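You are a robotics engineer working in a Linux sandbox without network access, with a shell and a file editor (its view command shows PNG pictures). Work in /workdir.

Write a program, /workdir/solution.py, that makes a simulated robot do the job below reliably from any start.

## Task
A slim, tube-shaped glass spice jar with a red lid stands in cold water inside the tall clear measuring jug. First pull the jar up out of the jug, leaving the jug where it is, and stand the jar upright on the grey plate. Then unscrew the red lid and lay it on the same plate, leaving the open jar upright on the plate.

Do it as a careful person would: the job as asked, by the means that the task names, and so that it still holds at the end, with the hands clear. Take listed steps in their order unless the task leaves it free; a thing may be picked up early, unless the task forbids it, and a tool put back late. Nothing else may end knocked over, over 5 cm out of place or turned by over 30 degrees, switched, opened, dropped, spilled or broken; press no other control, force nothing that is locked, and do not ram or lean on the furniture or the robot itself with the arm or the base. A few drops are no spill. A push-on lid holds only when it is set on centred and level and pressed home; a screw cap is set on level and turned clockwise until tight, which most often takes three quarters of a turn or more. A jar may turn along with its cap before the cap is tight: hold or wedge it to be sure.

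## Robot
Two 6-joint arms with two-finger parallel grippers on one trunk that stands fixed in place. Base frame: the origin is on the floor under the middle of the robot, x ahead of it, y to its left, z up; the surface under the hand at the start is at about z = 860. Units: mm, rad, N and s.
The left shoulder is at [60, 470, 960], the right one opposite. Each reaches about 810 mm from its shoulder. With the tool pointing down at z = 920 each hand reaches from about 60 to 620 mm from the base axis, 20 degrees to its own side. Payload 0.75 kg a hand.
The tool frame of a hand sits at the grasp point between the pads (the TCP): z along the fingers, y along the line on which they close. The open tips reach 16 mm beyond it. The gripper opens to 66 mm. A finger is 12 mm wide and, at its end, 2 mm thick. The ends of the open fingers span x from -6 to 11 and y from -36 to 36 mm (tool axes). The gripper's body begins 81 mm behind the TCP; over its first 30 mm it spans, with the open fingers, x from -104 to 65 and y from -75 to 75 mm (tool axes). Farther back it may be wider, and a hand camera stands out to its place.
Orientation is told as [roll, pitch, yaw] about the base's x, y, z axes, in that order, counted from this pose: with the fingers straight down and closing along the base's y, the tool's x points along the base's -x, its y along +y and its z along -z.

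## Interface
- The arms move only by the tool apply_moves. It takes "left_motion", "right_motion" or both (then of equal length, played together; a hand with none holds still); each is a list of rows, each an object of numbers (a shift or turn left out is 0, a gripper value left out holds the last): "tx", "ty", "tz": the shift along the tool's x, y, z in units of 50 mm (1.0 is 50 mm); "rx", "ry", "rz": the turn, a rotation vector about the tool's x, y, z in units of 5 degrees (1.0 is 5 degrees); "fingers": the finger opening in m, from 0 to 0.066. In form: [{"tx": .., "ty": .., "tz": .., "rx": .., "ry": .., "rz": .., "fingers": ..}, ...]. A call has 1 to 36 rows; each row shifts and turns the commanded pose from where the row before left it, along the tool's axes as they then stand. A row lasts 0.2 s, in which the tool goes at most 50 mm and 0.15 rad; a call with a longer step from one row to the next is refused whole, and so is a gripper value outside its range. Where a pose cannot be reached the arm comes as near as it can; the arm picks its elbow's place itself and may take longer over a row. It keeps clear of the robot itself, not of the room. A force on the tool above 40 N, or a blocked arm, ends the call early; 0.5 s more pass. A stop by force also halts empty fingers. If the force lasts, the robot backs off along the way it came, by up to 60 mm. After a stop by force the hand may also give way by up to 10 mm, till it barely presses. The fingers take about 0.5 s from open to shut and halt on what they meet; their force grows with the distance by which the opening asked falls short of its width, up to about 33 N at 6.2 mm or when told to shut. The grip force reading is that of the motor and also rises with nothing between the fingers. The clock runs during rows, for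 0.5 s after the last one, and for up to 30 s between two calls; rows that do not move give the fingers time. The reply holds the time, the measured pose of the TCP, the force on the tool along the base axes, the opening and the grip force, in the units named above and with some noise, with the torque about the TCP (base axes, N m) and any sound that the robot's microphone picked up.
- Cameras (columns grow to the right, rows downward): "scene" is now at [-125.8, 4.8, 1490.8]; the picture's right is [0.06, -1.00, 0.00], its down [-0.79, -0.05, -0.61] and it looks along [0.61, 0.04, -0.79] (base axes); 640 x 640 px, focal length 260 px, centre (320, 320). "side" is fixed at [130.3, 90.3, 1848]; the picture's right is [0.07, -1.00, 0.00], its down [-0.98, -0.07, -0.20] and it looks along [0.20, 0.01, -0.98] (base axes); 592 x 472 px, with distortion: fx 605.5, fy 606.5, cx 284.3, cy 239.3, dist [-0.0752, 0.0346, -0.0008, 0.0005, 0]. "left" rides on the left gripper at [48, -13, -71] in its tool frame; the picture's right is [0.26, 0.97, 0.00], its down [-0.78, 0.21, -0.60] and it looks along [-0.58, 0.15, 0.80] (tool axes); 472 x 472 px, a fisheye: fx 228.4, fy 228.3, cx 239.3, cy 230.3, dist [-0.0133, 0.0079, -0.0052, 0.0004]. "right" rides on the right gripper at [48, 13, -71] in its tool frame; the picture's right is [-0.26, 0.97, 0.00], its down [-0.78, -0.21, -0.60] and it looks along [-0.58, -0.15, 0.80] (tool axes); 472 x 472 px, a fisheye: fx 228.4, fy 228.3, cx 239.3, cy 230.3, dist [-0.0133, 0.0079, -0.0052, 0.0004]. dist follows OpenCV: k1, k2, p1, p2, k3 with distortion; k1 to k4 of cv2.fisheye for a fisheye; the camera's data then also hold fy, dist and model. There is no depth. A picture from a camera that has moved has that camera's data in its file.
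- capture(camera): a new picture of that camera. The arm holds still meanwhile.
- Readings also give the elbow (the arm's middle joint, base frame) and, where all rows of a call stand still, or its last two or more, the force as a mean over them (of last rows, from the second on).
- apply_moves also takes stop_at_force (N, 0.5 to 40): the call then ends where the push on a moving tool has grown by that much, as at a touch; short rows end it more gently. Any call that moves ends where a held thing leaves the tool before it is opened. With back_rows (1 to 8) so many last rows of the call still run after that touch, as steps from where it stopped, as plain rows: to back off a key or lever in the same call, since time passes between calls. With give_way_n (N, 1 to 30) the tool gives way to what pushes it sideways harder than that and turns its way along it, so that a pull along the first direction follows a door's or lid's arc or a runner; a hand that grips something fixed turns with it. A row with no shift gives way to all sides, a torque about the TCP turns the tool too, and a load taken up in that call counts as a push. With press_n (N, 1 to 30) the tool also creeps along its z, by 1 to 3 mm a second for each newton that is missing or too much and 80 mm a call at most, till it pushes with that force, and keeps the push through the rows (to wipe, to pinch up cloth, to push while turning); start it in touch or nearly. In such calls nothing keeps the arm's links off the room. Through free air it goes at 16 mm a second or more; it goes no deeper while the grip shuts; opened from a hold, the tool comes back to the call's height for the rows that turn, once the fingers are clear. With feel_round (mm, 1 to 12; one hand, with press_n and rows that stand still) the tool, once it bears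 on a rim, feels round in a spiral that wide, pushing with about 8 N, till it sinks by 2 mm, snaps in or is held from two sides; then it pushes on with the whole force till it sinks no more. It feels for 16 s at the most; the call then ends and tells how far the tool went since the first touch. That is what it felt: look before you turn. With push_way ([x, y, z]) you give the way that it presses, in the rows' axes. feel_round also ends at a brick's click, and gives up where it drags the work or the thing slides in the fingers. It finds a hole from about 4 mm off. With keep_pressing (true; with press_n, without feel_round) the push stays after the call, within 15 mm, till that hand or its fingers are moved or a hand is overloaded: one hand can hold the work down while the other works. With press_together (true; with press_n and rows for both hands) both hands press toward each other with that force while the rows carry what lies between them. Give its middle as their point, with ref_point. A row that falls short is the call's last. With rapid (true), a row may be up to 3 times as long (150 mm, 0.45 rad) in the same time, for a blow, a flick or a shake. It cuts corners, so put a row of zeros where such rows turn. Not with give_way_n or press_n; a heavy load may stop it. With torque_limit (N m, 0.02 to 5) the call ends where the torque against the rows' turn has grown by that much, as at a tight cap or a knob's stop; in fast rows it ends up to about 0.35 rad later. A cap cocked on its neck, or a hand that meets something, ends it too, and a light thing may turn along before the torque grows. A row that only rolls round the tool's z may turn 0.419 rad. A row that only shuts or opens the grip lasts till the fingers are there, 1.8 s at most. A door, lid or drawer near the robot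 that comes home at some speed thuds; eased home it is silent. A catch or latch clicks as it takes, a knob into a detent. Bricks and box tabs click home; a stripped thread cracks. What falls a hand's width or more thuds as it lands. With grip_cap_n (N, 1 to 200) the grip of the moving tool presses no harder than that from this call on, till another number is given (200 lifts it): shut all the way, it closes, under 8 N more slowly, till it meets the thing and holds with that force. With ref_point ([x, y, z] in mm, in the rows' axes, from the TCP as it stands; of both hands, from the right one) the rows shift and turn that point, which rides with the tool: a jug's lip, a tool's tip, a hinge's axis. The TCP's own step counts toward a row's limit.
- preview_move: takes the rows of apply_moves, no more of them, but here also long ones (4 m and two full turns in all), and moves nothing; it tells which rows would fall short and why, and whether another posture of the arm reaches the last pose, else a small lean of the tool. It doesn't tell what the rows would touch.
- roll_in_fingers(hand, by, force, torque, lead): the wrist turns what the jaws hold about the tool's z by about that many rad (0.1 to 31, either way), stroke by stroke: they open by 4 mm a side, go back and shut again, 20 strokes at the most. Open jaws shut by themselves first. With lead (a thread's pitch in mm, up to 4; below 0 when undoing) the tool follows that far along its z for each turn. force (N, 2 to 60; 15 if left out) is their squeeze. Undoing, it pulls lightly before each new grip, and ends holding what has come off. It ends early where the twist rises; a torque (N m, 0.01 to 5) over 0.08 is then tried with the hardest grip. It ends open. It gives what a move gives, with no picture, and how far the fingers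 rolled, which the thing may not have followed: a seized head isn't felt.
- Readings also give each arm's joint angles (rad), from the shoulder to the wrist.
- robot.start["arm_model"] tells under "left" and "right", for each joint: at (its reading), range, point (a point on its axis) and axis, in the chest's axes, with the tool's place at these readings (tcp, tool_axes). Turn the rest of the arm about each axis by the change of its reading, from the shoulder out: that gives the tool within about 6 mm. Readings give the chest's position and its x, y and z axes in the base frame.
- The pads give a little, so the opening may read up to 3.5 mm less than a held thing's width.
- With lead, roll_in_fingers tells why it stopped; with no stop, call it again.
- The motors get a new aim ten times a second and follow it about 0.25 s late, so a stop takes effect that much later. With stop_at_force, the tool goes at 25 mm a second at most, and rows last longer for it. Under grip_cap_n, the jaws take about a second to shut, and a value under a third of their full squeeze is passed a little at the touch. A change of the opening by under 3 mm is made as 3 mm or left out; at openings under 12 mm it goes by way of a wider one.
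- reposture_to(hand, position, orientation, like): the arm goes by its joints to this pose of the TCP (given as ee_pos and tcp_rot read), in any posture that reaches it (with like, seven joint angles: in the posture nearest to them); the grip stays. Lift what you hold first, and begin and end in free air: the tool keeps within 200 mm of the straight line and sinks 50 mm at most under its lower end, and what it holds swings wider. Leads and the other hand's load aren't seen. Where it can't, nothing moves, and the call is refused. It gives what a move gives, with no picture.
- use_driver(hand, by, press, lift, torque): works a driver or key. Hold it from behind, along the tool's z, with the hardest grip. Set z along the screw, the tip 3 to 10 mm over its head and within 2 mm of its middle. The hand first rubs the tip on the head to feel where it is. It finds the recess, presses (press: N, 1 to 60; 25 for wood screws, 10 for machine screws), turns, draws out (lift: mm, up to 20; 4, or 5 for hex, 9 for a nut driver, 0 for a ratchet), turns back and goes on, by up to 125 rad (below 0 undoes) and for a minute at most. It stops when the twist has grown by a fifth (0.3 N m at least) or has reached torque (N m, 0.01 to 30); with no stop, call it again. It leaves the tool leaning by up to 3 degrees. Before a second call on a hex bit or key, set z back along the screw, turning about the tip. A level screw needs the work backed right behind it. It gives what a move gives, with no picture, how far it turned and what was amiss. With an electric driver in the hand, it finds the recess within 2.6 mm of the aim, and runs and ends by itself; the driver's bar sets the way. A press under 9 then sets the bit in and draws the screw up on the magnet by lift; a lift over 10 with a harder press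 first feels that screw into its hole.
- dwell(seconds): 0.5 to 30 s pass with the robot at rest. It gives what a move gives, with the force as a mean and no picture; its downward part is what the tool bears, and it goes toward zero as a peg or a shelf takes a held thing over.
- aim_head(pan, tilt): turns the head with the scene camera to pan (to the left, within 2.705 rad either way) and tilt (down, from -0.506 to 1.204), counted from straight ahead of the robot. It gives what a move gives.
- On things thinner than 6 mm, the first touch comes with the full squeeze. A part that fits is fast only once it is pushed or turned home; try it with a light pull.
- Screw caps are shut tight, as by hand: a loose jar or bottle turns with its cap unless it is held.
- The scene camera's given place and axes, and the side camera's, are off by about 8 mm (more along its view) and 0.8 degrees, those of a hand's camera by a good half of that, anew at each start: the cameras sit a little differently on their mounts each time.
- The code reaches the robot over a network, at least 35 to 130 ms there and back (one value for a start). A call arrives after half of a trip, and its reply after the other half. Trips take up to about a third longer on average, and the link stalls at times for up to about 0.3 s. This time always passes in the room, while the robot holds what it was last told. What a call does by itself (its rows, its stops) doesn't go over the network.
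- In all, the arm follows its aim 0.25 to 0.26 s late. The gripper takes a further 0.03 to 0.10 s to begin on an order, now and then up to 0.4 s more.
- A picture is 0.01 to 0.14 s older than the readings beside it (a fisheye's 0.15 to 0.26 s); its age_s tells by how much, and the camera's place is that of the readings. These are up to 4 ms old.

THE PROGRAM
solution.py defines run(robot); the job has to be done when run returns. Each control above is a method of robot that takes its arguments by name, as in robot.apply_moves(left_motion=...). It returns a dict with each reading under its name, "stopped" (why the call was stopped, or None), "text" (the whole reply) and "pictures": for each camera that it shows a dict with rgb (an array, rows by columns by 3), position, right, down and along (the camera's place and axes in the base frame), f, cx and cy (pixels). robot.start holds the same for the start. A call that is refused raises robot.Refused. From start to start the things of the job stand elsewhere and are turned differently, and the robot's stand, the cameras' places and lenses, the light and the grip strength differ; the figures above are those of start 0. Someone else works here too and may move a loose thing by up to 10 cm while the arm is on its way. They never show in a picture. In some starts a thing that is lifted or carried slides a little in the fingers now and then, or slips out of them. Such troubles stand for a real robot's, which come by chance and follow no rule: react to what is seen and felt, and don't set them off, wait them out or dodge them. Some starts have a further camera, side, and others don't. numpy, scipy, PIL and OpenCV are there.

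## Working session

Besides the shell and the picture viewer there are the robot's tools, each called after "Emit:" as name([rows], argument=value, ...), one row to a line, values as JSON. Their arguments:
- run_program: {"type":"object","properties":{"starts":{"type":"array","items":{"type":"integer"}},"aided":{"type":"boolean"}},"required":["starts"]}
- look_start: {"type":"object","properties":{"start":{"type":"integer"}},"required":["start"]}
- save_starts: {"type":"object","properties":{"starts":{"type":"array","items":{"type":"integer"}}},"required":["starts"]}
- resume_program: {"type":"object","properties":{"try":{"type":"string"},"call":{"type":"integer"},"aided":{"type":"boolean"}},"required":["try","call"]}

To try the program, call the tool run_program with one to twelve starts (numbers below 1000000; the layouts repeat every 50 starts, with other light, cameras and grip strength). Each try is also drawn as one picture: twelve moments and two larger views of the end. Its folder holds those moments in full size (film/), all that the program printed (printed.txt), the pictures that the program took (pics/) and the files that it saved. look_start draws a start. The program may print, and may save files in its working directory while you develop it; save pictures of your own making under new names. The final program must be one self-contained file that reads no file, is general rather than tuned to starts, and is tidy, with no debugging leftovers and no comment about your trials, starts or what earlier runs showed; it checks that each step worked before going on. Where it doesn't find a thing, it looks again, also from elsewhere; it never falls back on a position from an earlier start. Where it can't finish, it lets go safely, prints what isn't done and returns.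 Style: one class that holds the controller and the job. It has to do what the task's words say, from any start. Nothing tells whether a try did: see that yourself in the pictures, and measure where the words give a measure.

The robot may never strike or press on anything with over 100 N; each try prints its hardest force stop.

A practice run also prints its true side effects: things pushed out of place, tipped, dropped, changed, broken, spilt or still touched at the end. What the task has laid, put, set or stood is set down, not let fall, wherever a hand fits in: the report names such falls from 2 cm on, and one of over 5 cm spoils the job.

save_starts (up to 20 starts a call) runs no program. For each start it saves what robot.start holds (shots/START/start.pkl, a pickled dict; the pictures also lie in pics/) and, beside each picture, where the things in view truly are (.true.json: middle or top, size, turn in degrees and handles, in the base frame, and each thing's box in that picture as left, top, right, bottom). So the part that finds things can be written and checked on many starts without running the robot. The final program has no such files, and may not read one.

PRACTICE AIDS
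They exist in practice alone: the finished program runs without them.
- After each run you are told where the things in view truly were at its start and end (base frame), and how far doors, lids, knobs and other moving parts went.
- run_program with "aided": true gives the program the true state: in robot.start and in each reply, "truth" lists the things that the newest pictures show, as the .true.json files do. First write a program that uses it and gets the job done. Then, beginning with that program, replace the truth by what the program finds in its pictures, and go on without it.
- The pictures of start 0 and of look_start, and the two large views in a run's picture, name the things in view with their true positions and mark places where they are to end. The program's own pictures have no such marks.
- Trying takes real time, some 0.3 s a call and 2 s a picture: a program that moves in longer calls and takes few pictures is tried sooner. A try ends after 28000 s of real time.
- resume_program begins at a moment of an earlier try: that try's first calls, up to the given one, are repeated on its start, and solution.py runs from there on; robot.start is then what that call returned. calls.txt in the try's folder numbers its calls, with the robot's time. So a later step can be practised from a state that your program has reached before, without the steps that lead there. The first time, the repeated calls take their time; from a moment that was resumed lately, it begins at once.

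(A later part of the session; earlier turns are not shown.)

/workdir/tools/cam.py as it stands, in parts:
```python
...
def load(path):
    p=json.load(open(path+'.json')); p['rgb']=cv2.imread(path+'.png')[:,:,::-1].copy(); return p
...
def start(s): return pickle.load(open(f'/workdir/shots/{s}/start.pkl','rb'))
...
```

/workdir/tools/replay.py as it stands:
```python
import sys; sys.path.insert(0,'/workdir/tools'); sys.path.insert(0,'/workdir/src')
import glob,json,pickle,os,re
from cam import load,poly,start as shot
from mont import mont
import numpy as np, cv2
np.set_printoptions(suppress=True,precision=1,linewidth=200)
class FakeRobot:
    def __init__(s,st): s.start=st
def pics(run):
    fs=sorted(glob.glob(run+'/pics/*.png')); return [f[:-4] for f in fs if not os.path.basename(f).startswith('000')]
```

```bash
cd /workdir; cat src/job.py
```

```text
    def survey(self):
        """Views of the counter: from the fixed cameras, then from the free hands at several places."""
        for camera in self.fixed_cameras:
            yield self.look(camera)
        for x, y in ((340, 220), (340, 40), (430, 130)):
            for hand in HANDS:
                point = np.array([x, y * self.arm[hand].side, 1150.0])
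                if not self.arm[hand].load and norm((point - self.pose(self.arm[hand].other)[0])[:2]) > 220:
                    self.withdraw(hand)
                    self.settle(hand, *self.from_above(hand, point), within=10, step=35.0)
                    view = self.look(hand)
                    self.withdraw(hand)
                    yield view

    def find_plate(self):
        for view in self.survey():
            plate = self.see_plate(view, np.array([430, 0, 0.0]), 480)
            if plate is not None:
                self.plate = plate
                return
        raise Unfinished("the plate is not found")

    def hover(self, hand, point):
        """A view of a point from above, with the hand clear of the jug and the jar."""
        above = np.array([*point[:2], JUG_RIM_Z + 72]) - self.outward(hand, point) * 25
        self.settle(hand, *self.from_above(hand, self.drawn_in(hand, above, 470)), within=8, step=35.0)
        return self.look(hand)

    def find_lid(self, z):
        """Bring the nearest free hand over the lid, whose top is at a height: that hand and the lid's top."""
        for view in self.survey():
            for guess in self.see_lids(view, z):
                hand = self.worker if self.lid_off else self.nearest_hand(guess)
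                top = nearest(self.see_lids(self.hover(hand, guess), z), guess, 150)
                if top is not None:
                    return hand, top
                self.withdraw(hand)
        raise Unfinished("the lid is not found")

    # ---- Holding

    def gripping(self, hand):
        return 28 < self.opening(hand) < 46

    def grip(self, hand, top, axis, height=JAR_HEIGHT):
        self.fingers(hand, 0)
        if not self.gripping(hand):
            raise Unfinished(f"the {hand} hand has no grip")
        self.arm[hand].load_height = height
        self.note_load(hand, top, axis)

    def note_load(self, hand, top, axis):
        position, axes = self.pose(hand)
        self.arm[hand].load = axes.T @ (top - position), axes.T @ axis

    def held(self, hand):
        position, axes = self.pose(hand)
        top, axis = self.arm[hand].load
        return position + axes @ top, axes @ axis

    def let_go(self, hand, width=66):
        self.arm[hand].load = None
        self.fingers(hand, width)

    def check_lid(self, hand, view):
        """Make sure that the lid is in the hand, and note where it has slid to."""
        top, axis = self.held(hand)
        top = self.see_lid(view, top, axis)
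        if top is None:
            raise Unfinished(f"the lid is not seen in the {hand} hand")
        self.note_load(hand, top, axis)

    def check_jar(self, hand):
        """Note where the jar has slid to in a hand that holds it from the side."""
        seen = self.see_jar(self.look(hand), *self.held(hand), 10.0)
        if seen:
            self.note_load(hand, *seen)

    def carrying(self, hand, foot, heading=None):
        """The pose that has the load's foot at a place: upright, or tilted no more than the arm's reach needs."""
        arm, out = self.arm[hand], self.outward(hand, foot)
        top, axis = arm.load
        upright = leaning(out if heading is None else heading, 0) @ leaning(np.cross([0, 1, 0], axis), 0, axis).T
        for tilt in np.arange(0, 0.9, 0.01):
            axes = turn(np.cross(out, UP) * tilt) @ upright
            position = foot - axes @ (top - axis * arm.load_height)
            if self.reaches(hand, position, axes):
                return position, axes
        raise Unfinished(f"the {hand} hand does not reach far enough")

    def foot(self, hand):
        top, axis = self.held(hand)
        return top - axis * self.arm[hand].load_height

    def carry(self, hand, foot, within=8.0):
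        """Carry the load to a place, staying at its height for as long as the arm is not stretched."""
        near = self.drawn_in(hand, np.array([*foot[:2], max(self.foot(hand)[2], foot[2])]), 470)
        self.settle(hand, *self.carrying(hand, foot), within, via=[self.carrying(hand, near)])

    def lift(self, hand):
        """Raise the load straight up until its foot is above the jug's rim."""
        foot = self.foot(hand)
        path = [self.carrying(hand, foot + UP * share * (CARRY_Z - foot[2])) for share in (0.15, 0.45, 0.75, 1)]
        self.settle(hand, *path[-1], within=10, step=15.0, via=path[:-1])

    def close_in(self, hand, top, axis, pose_at, stages):
        """Lower the open fingers round the lid, aiming anew from a picture at each stage. Gives the lid's top."""
        for height, within, width in stages:
            for _ in range(3):
                self.settle(hand, *pose_at(top + axis * height), within, 20.0 if height > 60 else 10.0)
                if abs(self.opening(hand) - width) > 3:
                    self.fingers(hand, width)
                expected, top = top, self.see_lid(self.look(hand), top, axis)
                if top is None:
                    raise Unfinished("the lid is not where it was")
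                if norm(top - expected) < max(7, height / 5):
                    break
        return top

    def pick_up(self, hand, top, least_lean, height=JAR_HEIGHT):
        """Take the jar, or the loose lid, by the lid from above and lift it. Gives the spot where it stood."""
        stages = ((68, 5, 53), (26, 3, 53), (20, 2, 48), (4, 2, 48))
        top = self.close_in(hand, top, UP, lambda point: self.from_above(hand, point, least_lean), stages)
        self.grip(hand, top, UP, height)
        self.lift(hand)
        self.check_lid(hand, self.look(hand))
        return top - UP * height

    def share(self, giver, height, pitch):
        """Hold the jar before the chest, and let the other hand grip its body from the side."""
        hand = self.arm[giver].other
        foot = np.array([200, 60 * self.arm[giver].side, 957.0])
        heading = -self.outward(hand, foot)
        self.settle(giver, *self.carrying(giver, foot, heading), within=5, via=[self.carrying(giver, foot + UP * 80, heading)])
        self.check_lid(giver, self.look(giver))
        top, axis = self.held(giver)

        def grip_pose(back):
            point = top - axis * (JAR_HEIGHT - height)
            axes = leaning(self.outward(hand, point), np.pi / 2 - pitch, axis)
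            return point - axes @ [PAD_X, 0, back], axes

        self.move(hand, [self.turning_pose(hand, top)], 35.0)
        self.swing(hand, *grip_pose(115))
        for back, within, spread in ((85, 5, 30.0), (45, 2, 10.0)):
            self.settle(hand, *grip_pose(back), within, 15.0)
            seen = self.see_jar(self.look(hand), top, axis, spread)
            if seen is None:
                raise Unfinished(f"the {hand} hand does not see the jar")
            top, axis = seen
        self.settle(hand, *grip_pose(0), step=12.0)
        self.grip(hand, top, axis)

    def set_down(self, hand, spot, width=66):
        """Lower the load until it is held up from below, and let go."""
        position, axes = self.carrying(hand, spot)
        for depth in (7, 15, 23, 31):
            self.move(hand, [(position - UP * depth, axes)], 4.0)
            short = self.pose(hand)[0][2] - (position[2] - depth)
            if short > 6:
                self.move(hand, [(position + UP * (short - depth), axes)], 4.0)
                return self.let_go(hand, width)
        raise Unfinished("nothing is felt under the load")

    def follow_plate(self, view):
        plate = self.see_plate(view, self.plate, 140)
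        if plate is None:
            raise Unfinished("the plate is not where it was")
        self.plate = plate

    def place_from_above(self, hand, choose_spot):
        """Set the load down on the plate, at the spot that choose_spot picks from a view of it."""
        lookout = self.drawn_in(hand, self.plate - self.outward(hand, self.plate) * 55, 490)
        self.carry(hand, lookout + UP * (183 - self.arm[hand].load_height))
        spot = None
        for _ in range(4):
            view = self.look(hand)
            self.follow_plate(view)
            aimed_at, spot = spot, choose_spot(view)
            self.settle(hand, *self.carrying(hand, spot + UP * 28), within=2.5, step=15.0)
            if aimed_at is not None and norm(spot - aimed_at) < 20:
                return self.set_down(hand, spot)
        raise Unfinished("the plate does not keep still")

    def place_from_side(self, hand):
        """Stand the jar on the middle of the plate, steered by a fixed camera that sees both."""
        for camera in self.fixed_cameras:
            sight = np.array(self.robot.start["pictures"][camera]["position"]) - self.plate
            self.carry(hand, self.plate + sight / sight[2] * (JAR_HEIGHT + 45) - UP * JAR_HEIGHT)
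            self.check_jar(hand)
            view, top = self.look(camera), self.held(hand)[0]
            plate, lid = self.see_plate(view, self.plate, 140), nearest(self.red_blobs(view, top[2]), top, 75)
            if plate is not None and lid is not None:
                break
        else:
            raise Unfinished("no camera sees both the jar and the plate")
        for _ in range(3):
            self.plate, spot = plate, plate + top - lid
            self.settle(hand, *self.carrying(hand, spot + UP * 28), within=3, step=15.0)
            plate = self.see_plate(self.look(camera), plate, 140)
            if plate is None or norm(plate - self.plate) < 12:
                return self.set_down(hand, spot)
        raise Unfinished("the plate does not keep still")

    def inspect(self, height):
        """Look at the plate from above: the view, and the top of the lid that is expected at a height over it."""
        view = self.hover(self.worker, self.plate)
        self.follow_plate(view)
        top = nearest(self.see_lids(view, self.plate[2] + height), self.plate, 48)
        if top is None:
            raise Unfinished("the lid is not seen over the plate's floor")
        return view, top

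    # ---- The job

    def lean_for_plate(self, hand):
        return self.lean_for(hand, self.plate + self.outward(hand, self.plate) * 35 + UP * 75)

    def reaches_plate_upright(self, hand):
        if self.sideways(hand) or self.distance(hand, self.plate) > 680:
            return False
        return (self.carrying(hand, self.plate)[1] @ self.arm[hand].load[1])[2] > np.cos(0.06)

    def stand_jar(self):
        """Pull the jar out of the jug and stand it on the plate, by way of the other hand if the plate is too far."""
        hand = next((hand for hand in HANDS if self.arm[hand].load), None)
        if hand is None:
            self.find_plate()
            hand, top = self.find_lid(JUG_FLOOR_Z + JAR_HEIGHT)
            on_plate = norm((top - self.plate)[:2]) < PLATE_RADIUS + 20
            foot = self.pick_up(hand, top, self.lean_for_plate(hand) if on_plate else 0.13)
            self.jug = None if on_plate else foot
        self.find_plate()
        if self.reaches_plate_upright(hand):
            self.place_from_above(hand, lambda view: self.plate - self.outward(hand, self.plate) * 10)
        else:
            if not self.sideways(hand):
                self.share(hand, height=57, pitch=0.27)
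                self.let_go(hand)
                self.withdraw(hand)
                hand = self.arm[hand].other
            self.place_from_side(hand)
        self.jug = None
        self.withdraw(hand)
        self.worker = self.nearest_hand(self.plate)
        self.holder = self.arm[self.worker].other
        self.jar = self.inspect(JAR_HEIGHT)[1]

    def seated_top(self):
        """Where the worker finds the lid's top on the jar in the holder's hand."""
        return self.held(self.holder)[0] + self.seat.offset

    def hold_jar(self):
        """Get the jar into the holder's hand, and note the pose in which the worker can take it back."""
        worker, holder = self.worker, self.holder
        if not self.arm[worker].load:
            top, self.jar = self.jar, None
            if top is None:
                top = self.find_lid(PLATE_FLOOR_Z + JAR_HEIGHT)[1]
            self.pick_up(worker, top, self.lean_for_plate(worker))
        self.share(worker, height=30, pitch=0.03)
        (top, axis), axes = self.held(worker), self.pose(worker)[1]
        self.seat = SimpleNamespace(offset=top - self.held(holder)[0], axis=axis, axes=axes)
        self.let_go(worker, 56)
        top = self.close_in(worker, top, axis, lambda point: pads_at(point, axes), [(10, 2, 56)])
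        self.seat.offset = top - self.held(holder)[0]

    def turn_lid(self):
        """Grip the lid with the wrist wound up, and turn it back in one long stroke."""
        hand, top, axis = self.worker, self.seated_top(), self.seat.axis
        square = leaning(self.outward(hand, top), 0, axis)
        wound = square @ turn([0, 0, STROKE / 2])
        self.move(hand, [(top + axis * 35, axes) for axes in (self.pose(hand)[1], square, wound)])
        top = self.close_in(hand, top, axis, lambda point: (point, wound), [(20, 2, 56), (3, 2, 56)])
        self.grip(hand, top, axis, LID_HEIGHT)
        position, axes = self.pose(hand)
        rise = axis * THREAD_PITCH * STROKE / (2 * np.pi)
        self.move(hand, [(position + rise * share, axes @ turn([0, 0, -STROKE * share])) for share in (0.25, 0.5, 0.75, 1)])

    def lid_lifts(self):
        """Pull lightly at the lid, and go back if it does not part from the jar."""
        position, axes = self.pose(self.worker)
        gap = self.held(self.worker)[0] - self.seated_top()
        self.move(self.worker, [(position + self.seat.axis * 16, axes)], 3.0)
        if (self.held(self.worker)[0] - self.seated_top() - gap) @ self.seat.axis > 8:
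            return True
        self.move(self.worker, [(position, axes)], 5.0)
        return False

    def unscrew(self):
        hand = self.worker
        if not self.arm[self.holder].load:
            self.hold_jar()
        for _ in range(4):
            if not self.arm[hand].load:
                self.turn_lid()
            if self.lid_lifts():
                self.lid_off = True
                return
            self.let_go(hand, 56)
        raise Unfinished("the lid does not come off")

    def lay_lid(self):
        hand = self.worker
        if not self.arm[hand].load:
            self.pick_up(*self.find_lid(PLATE_FLOOR_Z + LID_HEIGHT), 0.0, LID_HEIGHT)
        elif norm(self.held(hand)[0] - self.seated_top()) < 50:
            position, axes = self.pose(hand)
            position = position + self.seat.axis * 28
            self.move(hand, [(position, axes), (position, leaning(self.outward(hand, position), 0))], 10.0)
            self.check_lid(hand, self.look(hand))
        self.place_from_above(hand, lambda view: self.plate - self.outward(hand, self.plate) * 32)
        self.rise(hand)
        self.lid_offset = (self.inspect(LID_HEIGHT)[1] - self.plate) * [1, 1, 0]

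    def take_back(self):
        """The worker takes the jar out of the holder's hand, gripping it below its shoulder."""
        worker, holder, axis, axes = self.worker, self.holder, self.seat.axis, self.seat.axes
        if not self.arm[worker].load:
            top = self.seated_top()
            self.fingers(worker, 66)
            self.settle(worker, *pads_at(top + axis * 25, axes), via=[pads_at(top + axis * 70, axes)])
            self.settle(worker, *pads_at(top - axis * 30, axes), step=10.0)
            self.grip(worker, top, axis)
        self.let_go(holder)
        self.back_off(holder)
        self.lift(worker)
        self.withdraw(holder)

    def beside_lid(self, view):
        lid = nearest(self.see_lids(view, self.plate[2] + LID_HEIGHT), self.plate, 60)
        if lid is not None:
            self.lid_offset = (lid - self.plate) * [1, 1, 0]
        return self.plate + self.lid_offset + 57 * unit(5 * self.outward(self.worker, self.plate) - self.lid_offset)

    def stand_open_jar(self):
        if self.arm[self.holder].load:
            self.take_back()
        if self.arm[self.worker].load:
            self.place_from_above(self.worker, self.beside_lid)
            self.rise(self.worker)
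        view, _ = self.inspect(LID_HEIGHT)
        self.withdraw(self.worker)

    def clear_hands(self):
        """Find out what each hand still holds, and take the empty ones out of the way."""
        self.call("dwell", seconds=1.0)
        for hand in sorted(HANDS, key=self.sideways):
            if self.arm[hand].load and not self.gripping(hand):
                self.arm[hand].load = None
            if not self.arm[hand].load:
                if self.opening(hand) < 46:
                    self.fingers(hand, 53)
                self.withdraw(hand)
                self.fingers(hand, 66)

    def put_down(self):
        """Set down whatever is still held: back into the jug, or else on the plate."""
        if self.seat and self.arm[self.holder].load and not self.lid_off:
            self.let_go(self.worker)
        for hand in sorted(HANDS, key=self.sideways):
            if self.arm[hand].load:
                if self.seat and hand == self.holder:
                    self.take_back()
                    hand = self.worker
                spot = self.plate + self.outward(hand, self.plate) * (-32 if self.arm[hand].load_height == LID_HEIGHT else 25)
                if not self.sideways(hand):
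                    spot = spot if self.jug is None else self.jug
                    self.lift(hand)
                    self.carry(hand, np.array([*spot[:2], CARRY_Z]))
                self.carry(hand, spot + UP * 28, within=3)
                self.set_down(hand, spot, 53)
                self.withdraw(hand)

    def attempt(self, step, tries):
        for _ in range(tries):
            try:
                step()
                return True
            except (Unfinished, self.robot.Refused) as trouble:
                print(f"Trouble in {step.__name__}: {trouble}")
                if step != self.clear_hands:
                    self.attempt(self.clear_hands, 2)
        return False

    def run(self):
        steps = {"pull the jar out and stand it on the plate": self.stand_jar,
                 "unscrew the lid": self.unscrew,
                 "lay the lid on the plate": self.lay_lid,
                 "leave the open jar upright on the plate": self.stand_open_jar}
        for hand in HANDS:
            self.make_view(hand, self.robot.start["pictures"][hand])
        self.attempt(self.clear_hands, 2)
        for done, step in enumerate(steps.values()):
            if not self.attempt(step, 4):
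                print("Not done: " + "; ".join(list(steps)[done:]) + ".")
                if not self.attempt(self.put_down, 2):
                    print("A hand may still hold something: it found no safe place to let go.")
                return
        print("Done: the open jar and its lid are on the plate.")
```

```bash
cd /workdir; cat src/devbase.py src/full.py; cat tools/rv.py tools/reg.py tools/clear.py; ls runs tools
```

```text
np.set_printoptions(suppress=True,precision=1,linewidth=220)
import pickle,traceback
LOG=open('log.txt','w')
def log(*a): print(*a,file=LOG,flush=True)
def deg(v): return np.degrees(v[:2])
class Dev(JarJob):
    known=('stopped','text','time','pictures','truth','stops so far')
    def __init__(self,robot,resume=None):
        self.rec=[]; self.T={}; self.tag=''; self.n=0; self.marks={}; self.npic=0
        if resume:
            self.__dict__.update(pickle.loads(pickle.load(open('/workdir/runs/'+resume[0]+'/marks.pkl','rb'))[resume[1]])); self.robot=robot
        else: super().__init__(robot)
        self.take(robot.start)
    def mark(self,name):
        self.state={k:x for k,x in self.state.items() if k not in('pictures','text','truth')}
        self.marks[name]=pickle.dumps({k:v for k,v in vars(self).items() if k not in('robot','marks','rec')}); pickle.dump(self.marks,open('marks.pkl','wb')); log('== MARK',name,'call',self.n,'t',self.state['time']); self.tag=name
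    def take(self,r):
        for t in r.get('truth') or []:
            old=self.T.get(t['name'])
            if old and t['name'] in('measuring jug','side plate') and np.linalg.norm(np.subtract(old['centre'],t['centre']))>1.5: log('   MOVED',t['name'],old['centre'],t['centre'],t['yaw'])
            self.T[t['name']]=t
    def call(self,control,**a):
        r=super().call(control,**a); self.take(r); self.n+=1
        if r.get('stopped'): log('   STOP',self.n,r['stopped'])
        for k,x in r.items():
            if k not in self.known and not k.startswith(('left_','right_','chest','head','stopped')) and 'joints allow' not in k and x is not None: log('   KEY',k,x)
        if control=='roll_in_fingers':
            for h in HANDS: self.show('roll',h)
        return r
    def play(self,hand,rows):
        super().play(hand,rows)
        if getattr(self,'goal',None) is not None: self.errs.append(self.pose(hand)[0]-self.goal)
    def settle(self,hand,position,*a,**k):
        self.goal=position; self.errs=[]
        try: super().settle(hand,position,*a,**k)
        finally: self.goal=None
        log('   settle',hand[0],position,*self.errs,'lead',self.arm[hand].lead)
    def look(self,camera):
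        r=self.robot.capture(camera=camera); self.take(r); v=self.make_view(camera,r['pictures'][camera]); self.n+=1
        self.rec.append(dict(camera=camera,state={k:x for k,x in self.state.items() if k not in('pictures','text','truth')},tag=self.tag,T=dict(self.T),arm=pickle.dumps({h:vars(a) for h,a in self.arm.items()})))
        pickle.dump(self.rec,open('log.pkl','wb')); log(f'  look #{len(self.rec)-1}',camera,self.tr())
        return v
    def tr(self):
        return ' | '.join(f"{n[-3:]} {np.array(self.T[n]['centre'],int)} t{self.T[n]['tilt']} y{self.T[n]['yaw']:.0f}" for n in('lid','saffron jar') if n in self.T)
    def show(self,tag,h):
        p,R=self.pose(h)
        log('  ',tag,h,self.state['time'],p,'z',R[:,2]*57.3,'F',self.state[h+'_contact_force'],'T',self.state[h+'_ft_torque'],'op',self.opening(h),self.state[h+'_gripper_force'],'q',self.state[h+'_joint angles'])
    def fit_red(self,view,top,axis,*a):
        r=super().fit_red(view,top,axis,*a); log('     red',view.camera,top,deg(axis),'->',r[0],deg(r[1]),f'{r[2]:.2f}'); return r
    def fit_plate(self,view,c):
        r=super().fit_plate(view,c); self.pf.append(r); return r
    def see_plate(self,view,*a):
        self.pf=[]; r=super().see_plate(view,*a); 
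        log('     plate',view.camera,r,[round(float(f[1]),2) for f in self.pf],'true',self.T.get('side plate',{}).get('centre')); return r
    def grip(self,hand,*a):
        try: super().grip(hand,*a)
        finally: self.show('grip',hand)
    def let_go(self,hand,*a):
        self.show('before',hand); super().let_go(hand,*a); self.show('let go',hand)
    def calibrate(self,v):
        super().calibrate(v); log('cal',v.camera,self.arm[v.camera].calibrated,self.arm[v.camera].camera_place)
    def attempt(self,step,tries):
        def f():
            if step.__name__!='clear_hands': self.mark(step.__name__+('_again' if step.__name__ in self.marks else ''))
            try: step()
            except Exception as e:
                log('UNFINISHED',step.__name__,repr(e),' < '.join(fr.name for fr in traceback.extract_tb(e.__traceback__)[::-1])); raise
        f.__name__=step.__name__
        return super().attempt(step if step.__name__=='clear_hands' else f,tries)
def stages(robot,names,resume=None):
    j=Dev(robot,resume); go=not resume
    for n in names:
        go=go or n==resume[1]
        try:
            if go: j.mark(n); getattr(j,n)()
        except Exception as e: log('UNFINISHED',repr(e),traceback.format_exc()[-600:]); print('UNFINISHED',n,repr(e)); return j
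    j.mark('end'); return j
def run(robot):
    j=Dev(robot); j.run(); j.mark('end')
import sys; sys.path.insert(0,'/workdir/tools')
from replay import *
import importlib
from whole import *
from types import SimpleNamespace
def views(run,J=None):
    s=int(run.split('start')[-1])%50
    rec=pickle.load(open(run+'/log.pkl','rb')); P=pics(run)[-len(rec):]
    out=[]
    for r,p in zip(rec,P):
        j=(J or JarJob)(FakeRobot(ST)); j.state=r['state']
        for h,a in pickle.loads(r['arm']).items(): vars(j.arm[h]).update(a)
        v=j.make_view(r['camera'],load(p)); v.tag=r['tag']; v.T=r['T']; v.j=j; v.path=p; out.append(v)
    return out
ST=shot(0)
def bgr(v,k=1): return cv2.resize(v.rgb[:,:,::-1].astype(np.uint8),None,fx=k,fy=k,interpolation=cv2.INTER_CUBIC)
import sys; sys.path.insert(0,'/workdir/tools')
from rv import *
import re,glob
from multiprocessing import Pool
def nums(s): return np.array([float(x) for x in re.findall(r'-?\d+\.?\d*(?:e-?\d+)?',s)])
def red_calls(run):
    out=[];k=None
    for l in open(run+'/log.txt'):
        m=re.match(r'\s+look #(\d+)',l)
        if m: k=int(m.group(1))
        m=re.match(r'\s+red (\w+) (\[.*?\]) (\[.*?\]) -> (\[.*?\]) (\[.*?\]) (.*)',l)
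        if m:
            a=np.radians(nums(m.group(3))); out.append((k,nums(m.group(2)),np.r_[a,np.sqrt(1-a@a)],nums(m.group(4)),float(m.group(6))))
    return out
import numpy as np
from scipy.spatial import cKDTree
from scipy.spatial.transform import Rotation
def box(x,y,z,d=3):
    g=[np.linspace(a,b,max(2,int(abs(b-a)/d)+1)) for a,b in (x,y,z)]
    P=np.stack(np.meshgrid(*g),-1).reshape(-1,3)
    m=np.zeros(len(P),bool)
    for k,(a,b) in enumerate((x,y,z)): m|=(P[:,k]==a)|(P[:,k]==b)
    return P[m]
def hand(op):
    h=op/2; parts={}
    parts['tip']=np.vstack([box((-3,10),(s*h,s*(h+7)),(0,16)) for s in(1,-1)])
    parts['blade']=np.vstack([box((-14,18),(s*(h+2),s*(h+18)),(-31,0)) for s in(1,-1)])
    parts['knuckle']=np.vstack([box((-24,29),(s*(h+5),s*(h+27)),(-66,-31)) for s in(1,-1)])
    parts['rail']=box((-22,22),(-75,75),(-95,-66))
    parts['fish']=box((22,65),(-30,30),(-95,-66))
    parts['dummy']=box((-111,-63),(-21,21),(-133,-96))
    parts['arm']=box((-63,35),(-30,30),(-150,-95))
    return parts
def leaning(out,lean):
    UP=np.array([0,0,1.]); z=out*np.sin(lean)-UP*np.cos(lean); y=np.cross(UP,out); return np.column_stack([np.cross(y,z),y,z])
def clearance(pitch,h,yaw,lean,tcp_top=4):
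    A=hand(39); B=hand(66)
    Ra=leaning(np.array([-np.cos(yaw),np.sin(yaw),0]),lean); Rb=leaning(np.array([1.,0,0]),np.pi/2-pitch)
    best=(1e9,)
    TB={k:cKDTree(v@Rb.T+[0,0,h]-Rb[:,0]*3.6) for k,v in B.items()}
    for ka,a in A.items():
        P=a@Ra.T+[0,0,103+tcp_top]-Ra[:,0]*3.6
        for kb,t in TB.items():
            d=t.query(P)[0].min()
            if d<best[0]: best=(round(d),ka,kb)
    low=min((v@Rb.T)[:,2].min() for v in B.values())+h
    return best,round(low)
if __name__=='__main__':
  for lean in (0,.15):
    for pitch,h in ((0,30),(10,60),(15,55),(15,62),(22,48),(22,55),(30,40)):
        print(lean,pitch,h,[ (y,*clearance(np.radians(pitch),h,np.radians(y),lean)[0]) for y in (0,30,45,60,135)],'low',clearance(np.radians(pitch),h,0,lean)[1])
runs:
003_start0
004_start0
004_start3
005_start1
005_start2
005_start4
005_start5
005_start6
005_start7
006_start8
006_start9
007_start7
008_start7
009_start7
010_start4
010_start7
011_start4
012_start0
012_start2
012_start7
013_start2
013_start21
013_start23
013_start26
013_start39
013_start5
013_start7
013_start9
014_start39

tools:
cam.py
clear.py
fing.py
fit_fing.py
manh.py
mont.py
reg.py
replay.py
rv.py
summ.py
t_foot.py
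t_plate.py
```

```bash
cd /workdir; cut -c1-230 runs/013_start39/log.txt | head -150; cat runs/013_start39/printed.txt | head
```

```text
cal left False [ 48.2 -12.8 -71.2]
cal right True [ 46.2   9.8 -62. ]
== MARK stand_jar call 6 t 11.1
  look #0 scene lid [440  44 958] t0 y-90 | jar [440  44 914] t0 y-90
     plate scene [ 389.1 -342.4  861.8] [0.81, 0.0, 0.03, 0.0] true [402.0, -346.0, 870.0]
  look #1 scene lid [440  44 958] t0 y-90 | jar [440  44 914] t0 y-90
     red scene [436.5  45.6 967.6] [0. 0.] -> [433.5  43.6 967.5] [0. 0.] 0.80
   settle l [ 372.   113.8 1077. ] [ 0.9  0.4 -0.9] lead [-0.9 -0.4  0.9]
cal left True [ 47.1  -8.  -75.2]
  look #2 left lid [440  44 958] t0 y-90 | jar [440  44 914] t0 y-90
     red left [436.7  43.9 967. ] [0. 0.] -> [437.6  43.1 966. ] [ 0. -0.] 1.00
   settle l [ 439.8   40.6 1035.2] [ 1.   1.  -0.8] lead [-2.  -1.4  1.7]
  look #3 left lid [440  44 958] t0 y-90 | jar [440  44 914] t0 y-90
     red left [438.6  44.7 965.8] [0. 0.] -> [440.   44.6 965.5] [0. 0.] 0.92
   settle l [442.4  42.  992.4] [-0.2  1.6 -1.9] lead [-1.8 -3.   3.6]
  look #4 left lid [440  44 958] t0 y-90 | jar [440  44 914] t0 y-90
     red left [440.7  44.2 966.1] [0. 0.] -> [440.1  44.5 966.1] [-0.  0.] 0.95
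   settle l [442.4  41.9 987. ] [-0.1 -0.9 -1.2] lead [-1.7 -2.   4.8]
  look #5 left lid [440  44 958] t0 y-90 | jar [440  44 914] t0 y-90
     red left [440.8  44.1 966.7] [0. 0.] -> [439.9  44.6 966.5] [-0.  0.] 0.93
   settle l [442.2  42.  971.3] [1.6 0.2 2.7] [-0.9 -0.4  0. ] lead [-2.3 -1.8  2.1]
  look #6 left lid [440  44 958] t0 y-90 | jar [440  44 914] t0 y-90
     red left [440.5  44.3 967.1] [0. 0.] -> [440.1  45.2 966.8] [0. 0.] 0.94
   grip left 33.7 [440.6  42.3 970.6] z [  8.   -8.8 -56.1] F [-15.8, 18.2, -0.6] T [-0.38, -0.27, -0.01] op 38.0 33.2 q [0.845, 0.661, 0.0, 0.89, -0.003, 1.382, 0.002]
   settle l [ 420.2   65.1 1136. ] [-2.5 -2.5 -4.9] lead [0.2 0.7 7. ]
  look #7 left lid [ 418   62 1119] t15 y-91 | jar [ 426   54 1076] t15 y-91
     red left [ 416.8   63.1 1127.1] [-10.5  11.6] -> [ 414.1   66.7 1130.7] [-10.5  11.6] 0.62
  look #8 scene lid [ 418   62 1118] t15 y-91 | jar [ 426   54 1076] t15 y-91
     plate scene [ 389.6 -342.8  861.5] [0.81, 0.0, 0.04, 0.0] true [402.0, -346.0, 870.0]
   settle l [ 198.6   54.8 1058.9] [ 1.5  0.2 -0.4] lead [-1.3  0.5  7.4]
  look #9 left lid [ 201   58 1047] t1 y-147 | jar [ 202   58 1002] t1 y-147
     red left [ 201.5   60.2 1059.5] [-0.6  0.4] -> [ 201.3   59.  1056.4] [-0.6  0.4] 0.93
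   settle r [ 180.5  -19.4 1036.9] [-0.6 -3.6 -6.9] [-2.3  1.4 -0.9] lead [3.  2.3 7.8]
  look #10 right lid [ 201   58 1044] t1 y-147 | jar [ 201   59 1000] t1 y-147
     red right [ 206.4   61.9 1038.6] [2.6 6.8] -> [ 204.7   58.6 1037.7] [1.1 4.3] 0.95
   settle r [ 192.9   15.5 1010.6] [ 0.7 -1.3 -0.1] lead [2.2 3.6 7.9]
  look #11 right lid [ 200   58 1044] t1 y-147 | jar [201  59 999] t1 y-147
     red right [ 203.9   57.9 1039.7] [0.5 3.8] -> [ 204.8   57.8 1039.3] [0.6 3.5] 0.97
   settle r [204.6  56.1 996.8] [-1.9 -0.9 -0.3] [ 3.1  0.9 -1.1] [-0.3  1.   0.9] lead [1.3 2.6 8.4]
   grip right 63.9 [205.4  57.5 997.5] z [ 14.2  52.2 -18.8] F [-2.5, -6.7, 2.0] T [-0.2, -0.01, -0.1] op 40.8 32.5 q [1.3, 0.199, 0.0, 2.011, -0.01, -0.304, -0.003]
   before left 63.9 [ 198.8   55.7 1054.1] z [ -2.6 -11.3 -56.1] F [-0.3, 3.7, -0.3] T [-0.09, 0.03, 0.09] op 38.0 32.3 q [1.196, 0.148, 0.0, 1.415, 0.115, 1.41, -0.646]
   let go left 65.1 [ 198.7   55.7 1054.1] z [ -2.6 -11.3 -56.1] F [-0.6, 1.5, 0.4] T [0.2, 0.0, -0.02] op 66.0 0.0 q [1.196, 0.148, 0.0, 1.415, 0.117, 1.41, -0.646]
   settle r [ 266.5 -264.2  967.7] [-2.6 -0.1 -0.2] lead [3.9 2.7 8.7]
  look #12 right lid [ 257 -270 1013] t4 y-177 | jar [ 259 -267  969] t4 y-177
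     red right [ 262.1 -266.1 1009.3] [-0.2 -1. ] -> [ 264.1 -264.6 1012.4] [1.1 0.8] 0.85
  look #13 scene lid [ 257 -270 1013] t4 y-177 | jar [ 259 -267  969] t4 y-177
     plate scene [ 380.7 -339.7  867.7] [0.49, 0.12, 0.02, 0.04] true [402.0, -346.0, 870.0]
   settle r [ 395.7 -336.5  953.8] [-0.4  2.1  3. ] [ 0.2  1.3 -1.5] lead [ 4.1 -0.6  7.2]
  look #14 scene lid [ 385 -342  999] t6 y160 | jar [ 389 -341  955] t6 y160
     plate scene [ 382.6 -342.6  869.1] [0.47, 0.21, 0.14, 0.0] true [402.0, -346.0, 870.0]
   before right 85.3 [ 399.4 -337.3  914.7] z [ 51.6  20.2 -14.4] F [8.4, 4.1, -15.1] T [0.13, -0.32, -0.01] op 40.8 33.4 q [0.374, 0.093, 0.0, 2.765, 0.0, -1.031, -0.002]
   let go right 87.4 [ 398.9 -337.2  913.4] z [ 51.5  20.2 -14.8] F [0.5, -0.7, -5.3] T [0.13, -0.3, 0.06] op 65.8 0.1 q [0.374, 0.093, 0.0, 2.765, 0.0, -1.025, -0.002]
   settle r [ 360.8 -347.7 1077. ] [-0.2 -0.8  0.3] lead [ 0.2  0.8 -0.3]
  look #15 right lid [ 398 -342  961] t0 y160 | jar [ 398 -342  916] t0 y160
     plate right [ 391.1 -362.4  864.8] [0.81, 0.0, 0.06, 0.0] true [402.0, -346.0, 870.0]
     red right [ 392.1 -353.7  968.6] [0. 0.] -> [ 391.7 -353.6  967.8] [-0.  0.] 0.97
== MARK unscrew call 57 t 97.3
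   settle r [ 395.1 -352.4 1035.8] [1.1 1.8 1.5] lead [-0.9 -1.1 -1.8]
  look #16 right lid [ 398 -342  961] t0 y160 | jar [ 398 -342  916] t0 y160
     red right [ 392.5 -351.6  968.2] [0. 0.] -> [ 393.2 -350.5  969.8] [0. 0.] 0.83
   settle r [ 396.6 -349.3  995.8] [-0.7  0.8 -3. ] [-1.1 -0.1  1.2] lead [ 0.8 -1.7  0. ]
  look #17 right lid [ 398 -342  961] t0 y160 | jar [ 398 -342  916] t0 y160
     red right [ 393.1 -349.5  969.8] [0. 0.] -> [ 395.5 -348.7  968.6] [0. 0.] 0.97
   settle r [ 398.9 -347.4  988.6] [ 0.3  0.3 -0.2] lead [ 0.5 -2.1  0.2]
  look #18 right lid [ 398 -342  961] t0 y160 | jar [ 398 -342  916] t0 y160
     red right [ 394.6 -348.7  968.1] [0. 0.] -> [ 396.4 -348.4  969.1] [0. 0.] 0.90
   settle r [ 399.8 -347.2  973.1] [0.6 0.2 0.6] lead [-0.1 -2.3 -0.4]
  look #19 right lid [ 398 -342  961] t0 y160 | jar [ 398 -342  916] t0 y160
     red right [ 395.6 -348.5  968.5] [0. 0.] -> [ 397.3 -348.   969.4] [0. 0.] 0.88
   grip right 113.8 [ 400.2 -347.1  973.4] z [ -0.1  -0.2 -57.3] F [2.2, 1.5, 8.4] T [-0.1, 0.13, 0.01] op 38.2 33.1 q [0.347, 0.049, 0.0, 1.805, -0.002, 1.293, 0.003]
   settle r [ 400.2 -347.1 1140. ] [-0.3 -0.1 -1.3] lead [ 0.2 -2.2  0.9]
  look #20 right lid [ 397 -342 1126] t0 y160 | jar [ 397 -342 1081] t0 y160
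     red right [ 395.3 -348.2 1133.6] [0.1 0. ] -> [ 396.7 -348.4 1135.8] [0.1 0. ] 0.56
   settle r [ 199.1  -56.7 1062.9] [-1.5 -0.3 -1. ] lead [ 1.7 -1.9  2. ]
  look #21 right lid [ 189  -46 1048] t2 y-115 | jar [ 190  -46 1003] t2 y-115
     red right [ 198.5  -61.9 1057.9] [-0.1  0.2] -> [ 198.4  -59.9 1057.8] [-0.1  0.2] 0.90
   settle l [177.   22.  990.6] [ 1.3  4.7 -4.9] [-2.5  0.1 -0.2] lead [ 1.3 -4.8  5.1]
  look #22 left lid [ 191  -48 1033] t3 y-116 | jar [192 -50 989] t2 y-116
     red left [ 199.1  -62.1 1054.4] [-0.7 -1.2] -> [ 198.2  -58.1 1049.9] [-0.7  0.4] 0.47
   settle l [187.6 -15.2 981.4] [ 2.4 -0.  -1.2] [ 0.  -0.8 -0.7] lead [-1.2 -3.9  7.1]
  look #23 left lid [ 191  -48 1034] t2 y-116 | jar [192 -50 990] t2 y-116
     red left [ 196.2  -54.1 1054.3] [-2.7  2.2] -> [ 195.5  -51.3 1051.4] [0.1 5.7] 0.45
   settle l [195.4 -58.3 982.3] [-0.8 -1.5  0.5] lead [-0.4 -2.4  6.6]
   grip left 143.4 [196.3 -59.7 982.3] z [ 14.5 -55.3   3.6] F [-2.4, 14.1, 6.6] T [0.46, -0.07, 0.17] op 37.2 32.8 q [1.323, 0.4, 0.0, 2.115, 0.01, -1.007, 0.009]
   before right 143.4 [ 198.   -57.8 1049.2] z [ -0.5  -2.4 -57.2] F [0.4, 2.4, -1.9] T [0.08, 0.2, -0.09] op 38.2 33.6 q [1.25, 0.293, 0.0, 1.215, -0.005, 1.676, -0.572]
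   let go right 144.6 [ 198.5  -57.1 1049.5] z [ -0.5  -2.1 -57.3] F [2.1, 8.1, 1.8] T [-0.36, 0.05, -0.07] op 56.2 0.0 q [1.25, 0.293, 0.0, 1.215, -0.003, 1.672, -0.578]
   settle r [ 197.9  -56.9 1055. ] [ 0.1 -0.3  0.5] lead [ 1.6 -1.7  1.5]
  look #24 right lid [ 190  -48 1033] t3 y-116 | jar [189 -50 989] t3 y-116
     red right [ 199.6  -63.5 1043.8] [0.7 2.2] -> [ 199.3  -61.9 1044.5] [0.7 2.2] 0.82
   settle r [ 199.5  -61.1 1064.5] [ 1.8  0.8 -0.4] [-0.1 -1.3  0.9] lead [-0.1 -1.2  1.1]
  look #25 right lid [ 189  -49 1033] t3 y-116 | jar [188 -51 989] t3 y-116
     red right [ 198.5  -60.8 1044. ] [0.7 2.2] -> [ 198.7  -62.3 1042.7] [0.7 2.2] 0.78
   settle r [ 198.7  -62.2 1045.7] [-1.2  0.2  0.2] lead [ 1.2 -1.4  0.9]
  look #26 right lid [ 189  -49 1033] t3 y-116 | jar [188 -51 988] t3 y-116
     red right [ 197.9  -61.4 1042.1] [0.7 2.2] -> [ 198.7  -61.8 1042.7] [0.7 2.2] 0.70
   grip right 162.4 [ 198.   -62.4 1045.2] z [ -0.6  -2.5 -57.2] F [0.9, 2.2, 6.2] T [0.21, -0.03, -0.04] op 37.7 33.3 q [1.246, 0.276, 0.0, 1.253, -0.003, 1.655, 2.752]
== MARK lay_lid call 96 t 174.8
  look #27 right lid [ 193  -49 1056] t1 y43 | jar [187 -52 984] t2 y-116
     red right [ 201.1  -62.2 1065.6] [0.9 2.5] -> [ 202.1  -62.4 1066.9] [0.9 2.5] 0.93
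   settle r [ 340.2 -379.  1049.5] [2.1 0.9 5.2] lead [-0.9 -2.3 -4.2]
  look #28 right lid [ 341 -372 1043] t3 y-10 | jar [187 -52 984] t2 y-116
     plate right [ 388.3 -361.8  862. ] [0.49, 0.02, 0.0, 0.0] true [402.0, -346.0, 870.0]
   settle r [ 359.2 -371.4  909.7] [-0.1 -1.  -2.6] [ 0.6 -0.7  0.6] lead [-1.4 -0.5 -2.2]
  look #29 right lid [ 359 -367  899] t3 y-11 | jar [187 -52 984] t2 y-116
     plate right None [0.0, 0.0, 0.0, 0.0] true [402.0, -346.0, 870.0]
UNFINISHED lay_lid Unfinished('the plate is not where it was') follow_plate < place_from_above < lay_lid < f
== MARK lay_lid_again call 104 t 193.6
   settle r [ 337.4 -378.6 1046.7] [ 0.   3.5 -0.3] lead [-1.4 -4.  -1.9]
  look #30 right lid [ 336 -369 1035] t3 y-10 | jar [187 -52 984] t2 y-116
     plate right [ 390.3 -360.6  862.7] [0.46, 0.0, 0.03, 0.0] true [402.0, -346.0, 870.0]
   settle r [ 361.3 -370.2  910.5] [-0.7 -3.5 -0.2] [ 1.8  0.9 -0.9] lead [-2.6 -1.4 -0.9]
  look #31 right lid [ 362 -364  898] t3 y-10 | jar [187 -52 984] t2 y-116
     plate right [ 399.2 -351.5  866.9] [0.51, 0.0, 0.02, 0.05] true [402.0, -346.0, 870.0]
   settle r [ 370.3 -361.6  914.7] [-1.8 -1.   1.5] [-0.8  1.6 -0.2] lead [ 0.  -2.  -2.3]
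   before right 211.3 [ 370.9 -362.7  886.3] z [  0.1   0.2 -57.3] F [-1.2, 1.2, 5.6] T [-0.01, -0.56, 0.02] op 37.2 32.0 q [0.332, 0.07, 0.0, 2.1, 0.002, 0.969, -0.007]
   let go right 212.6 [ 369.8 -362.7  885.4] z [ -0.3   0.2 -57.3] F [-1.6, 0.8, 3.0] T [0.01, -0.32, 0.03] op 66.0 0.1 q [0.33, 0.073, 0.0, 2.1, 0.005, 0.974, -0.01]
   settle r [ 379.  -358.5 1077. ] [-1.2 -0.4 -0.7] lead [ 1.2 -1.7 -1.6]
  look #32 right lid [ 370 -358  875] t0 y-9 | jar [187 -52 984] t2 y-116
     plate right [ 390.3 -360.9  865. ] [0.94, 0.0, 0.07, 0.12] true [402.0, -346.0, 870.0]
     red right [ 357.6 -372.1  882.8] [0. 0.] -> [ 359.2 -371.8  883.4] [ 0. -0.] 1.00
== MARK stand_open_jar call 117 t 218.0
   settle r [ 196.8  -59.6 1064.6] [-0.6 -0.2 -1.2] lead [ 1.8 -1.5 -0.4]
   settle r [ 196.2  -61.8 1009.6] [-0.6  1.3 -0.1] lead [ 2.4 -2.8 -0.3]
   grip right 228.1 [ 195.7  -61.1 1008.8] z [ -0.6  -2.4 -57.2] F [-0.3, 2.9, 6.3] T [-0.13, -0.04, 0.07] op 41.6 32.9 q [1.251, 0.281, 0.0, 1.368, -0.002, 1.534, -0.572]
   before left 228.1 [192.8 -62.4 975.6] z [ 13.9 -55.5   2.9] F [0.0, -0.5, 0.1] T [-0.34, -0.09, 0.02] op 36.7 31.4 q [1.328, 0.415, 0.0, 2.11, 0.003, -1.004, 0.021]
   let go left 229.3 [192.6 -62.5 975.7] z [ 13.8 -55.5   2.9] F [-1.2, -1.4, -2.0] T [0.18, 0.1, 0.07] op 65.5 0.1 q [1.326, 0.415, 0.0, 2.11, 0.002, -1.004, 0.023]
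   settle r [ 197.5  -64.4 1105.2] [-1.2 -0.2 -3.3] lead [ 3.6 -2.6  3. ]
   settle r [ 342.2 -376.5 1017.2] [ 3.9 -2.8  5.8] lead [-0.4  0.2 -2.7]
  look #33 right lid [ 370 -358  875] t0 y-9 | jar [ 343 -374  999] t4 y157
     plate right [ 392.6 -356.7  864.1] [0.62, 0.0, 0.0, 0.05] true [402.0, -346.0, 870.0]
     red right [ 376.3 -369.6  885.5] [0. 0.] -> [ 379.6 -369.3  885.4] [ 0. -0.] 0.30
   settle r [ 419.4 -347.2  964.3] [-1.5  0.2 -1.5] lead [ 1.1 -0.  -1.2]
  look #34 right lid [ 370 -358  875] t0 y-9 | jar [ 415 -342  939] t3 y157
     plate right [ 392.4 -358.3  867.9] [0.6, 0.03, 0.0, 0.0] true [402.0, -346.0, 870.0]
     red right [ 364.8 -367.9  886.1] [0. 0.] -> [ 366.  -366.3  887.6] [ 0. -0.] 1.00
     red right [ 559.4 -338.8  891.6] [0. 0.] -> [ 558.2 -337.9  891.6] [ 0. -0.] 0.35
   settle r [ 424.5 -347.8  968.1] [-0.2  2.5 -0.5] [-0.8  0.9 -0.2] lead [ 2.2 -3.5 -0.4]
   before right 262.4 [ 425.4 -348.   939.6] z [  0.2   0.3 -57.3] F [-4.8, -0.7, 2.7] T [0.1, -0.51, 0.07] op 41.3 32.4 q [0.321, 0.154, 0.0, 1.785, 0.003, 1.199, -0.005]
   let go right 263.6 [ 425.  -348.5  939. ] z [ -0.1   0.2 -57.3] F [-5.5, -1.1, 2.0] T [0.12, -0.3, 0.05] op 66.0 0.0 q [0.319, 0.155, 0.0, 1.785, 0.003, 1.203, -0.003]
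   settle r [ 372.1 -365.1 1077. ] [ 2.7 -1.5  1.7] lead [-0.5 -2.  -2.1]
  look #35 right lid [ 370 -358  875] t0 y-9 | jar [ 423 -342  916] t0 y156
     plate right [ 389.7 -360.6  864.1] [0.89, 0.0, 0.1, 0.09] true [402.0, -346.0, 870.0]
     red right [ 358.3 -372.8  882. ] [0. 0.] -> [ 359.1 -371.7  882.7] [ 0. -0.] 1.00
== MARK end call 142 t 272.1
Trouble in lay_lid: the plate is not where it was
Done: the open jar and its lid are on the plate.
```

```bash
cd /workdir; cut -c1-260 runs/013_start39/calls.txt | sed -n 60,90p; ls runs/013_start39 runs/014_start39; cat runs/014_start39/printed.txt | head -20
```

```text
60 101.5 s capture
61 104.0 s apply_moves
62 106.4 s apply_moves
63 106.5 s capture
64 108.8 s apply_moves
65 110.0 s apply_moves
66 110.1 s capture
67 112.5 s apply_moves
68 112.6 s capture
69 113.8 s apply_moves
70 118.7 s apply_moves
71 118.8 s capture
72 124.3 s apply_moves
73 124.5 s capture
74 126.6 s apply_moves
75 130.4 s reposture_to
76 132.5 s apply_moves
77 134.5 s apply_moves
78 134.6 s capture
79 137.0 s apply_moves
80 139.0 s apply_moves
81 139.1 s capture
82 141.6 s apply_moves
83 143.4 s apply_moves
84 144.6 s apply_moves
85 146.8 s apply_moves
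86 146.9 s capture
87 153.4 s apply_moves
88 155.7 s apply_moves
89 158.1 s apply_moves
90 158.2 s capture
runs/013_start39:
calls.txt
film
film.png
log.pkl
log.txt
marks.pkl
pics
printed.txt
solution.py

runs/014_start39:
calls.txt
film
film.png
log.txt
printed.txt
solution.py
Traceback (most recent call last):
  File "solution.py", line 977, in run
    show('start',robot.start)
    ~~~~^^^^^^^^^^^^^^^^^^^^^
  File "solution.py", line 976, in show
    log(tag,r['time'],*[(r[h+'_ee_pos'],r[h+'_contact_force'],r[h+'_joint angles']) for h in HANDS],sep='\n   ')
    ~~~^^^^^^^^^^^^^^^^^^^^^^^^^^^^^^^^^^^^^^^^^^^^^^^^^^^^^^^^^^^^^^^^^^^^^^^^^^^^^^^^^^^^^^^^^^^^^^^^^^^^^^^^^
TypeError: log() got an unexpected keyword argument 'sep'
```

```bash
cd /workdir; cat src/exp8.py; python3 - <<'E'
import pickle
s=pickle.load(open('shots/39/start.pkl','rb'))
import json
print(json.dumps(s['arm_model'],default=lambda o:o.tolist())[:2500])
print(s['chest position'])
E
```

```text
def run(robot):
    j=Dev.__new__(Dev); j.rec=[]; j.T={}; j.tag=''; j.n=0; j.marks={}
    JarJob.__init__(j,robot) if 'arm_model' in robot.start else None
    def show(tag,r):
        log(tag,r['time'],*[(r[h+'_ee_pos'],r[h+'_contact_force'],r[h+'_joint angles']) for h in HANDS],sep='\n   ')
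    show('start',robot.start)
    r=robot.dwell(seconds=3); show('dwell',r)
    r=robot.dwell(seconds=3); show('dwell',r)
{"left": {"at": [-0.62291, 0.04154, 0.0, 1.52367, -0.00209, 1.61356, -0.62448], "range": [[-3.05433, 3.05433], [-1.81514, 1.22173], [0.0, 0.0], [0.03491, 3.10669], [-3.05433, 3.05433], [-1.8326, 2.19911], [-3.05433, 3.05433]], "point": [[60.0, 470.0, -48.1], [60.0, 470.0, 0.0], [60.0, 470.0, 0.0], [118.4, 512.0, 297.3], [280.9, 628.7, 298.4], [362.1, 687.0, 299.0], [358.8, 684.9, 194.3]], "axis": [[0.0, 0.0, -1.0], [-0.5834, 0.8122, 0.0], [0.0, 0.0, 0.0], [-0.5834, 0.8122, 0.0], [-0.8121, -0.5834, -0.0057], [-0.5834, 0.8122, 0.0022], [0.0315, 0.0199, 0.9993]], "slides": [false, false, false, false, false, false, false], "tcp": [355.9, 683.0, 99.4], "tool_axes": [[-0.9995, 0.001, 0.0306], [0.0004, 0.9998, -0.0199], [-0.0307, -0.0199, -0.9993]]}, "right": {"at": [0.87965, 0.16511, 0.0, 1.24477, 0.00052, 1.74498, 0.8772], "range": [[-3.05433, 3.05433], [-1.81514, 1.22173], [0.0, 0.0], [0.03491, 3.10669], [-3.05433, 3.05433], [-1.8326, 2.19911], [-3.05433, 3.05433]], "point": [[60.0, -470.0, -48.0], [60.0, -470.0, 0.0], [60.0, -470.0, 0.0], [128.9, -386.8, 286.1], [254.7, -234.6, 318.2], [317.6, -158.6, 334.2], [316.7, -159.6, 229.5]], "axis": [[0.0, 0.0, 1.0], [-0.7705, 0.6374, 0.0], [0.0, 0.0, 0.0], [-0.7705, 0.6374, 0.0], [0.6292, 0.7606, 0.1603], [-0.7706, 0.6373, 0.0006], [-0.0089, -0.0098, -0.9999]], "slides": [false, false, false, false, false, false, false], "tcp": [315.9, -160.5, 134.5], "tool_axes": [[-1.0, -0.0018, 0.0081], [-0.0019, 1.0, -0.0098], [-0.0081, -0.0098, -0.9999]]}}
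[-0.1, 0.1, 960.0]
```

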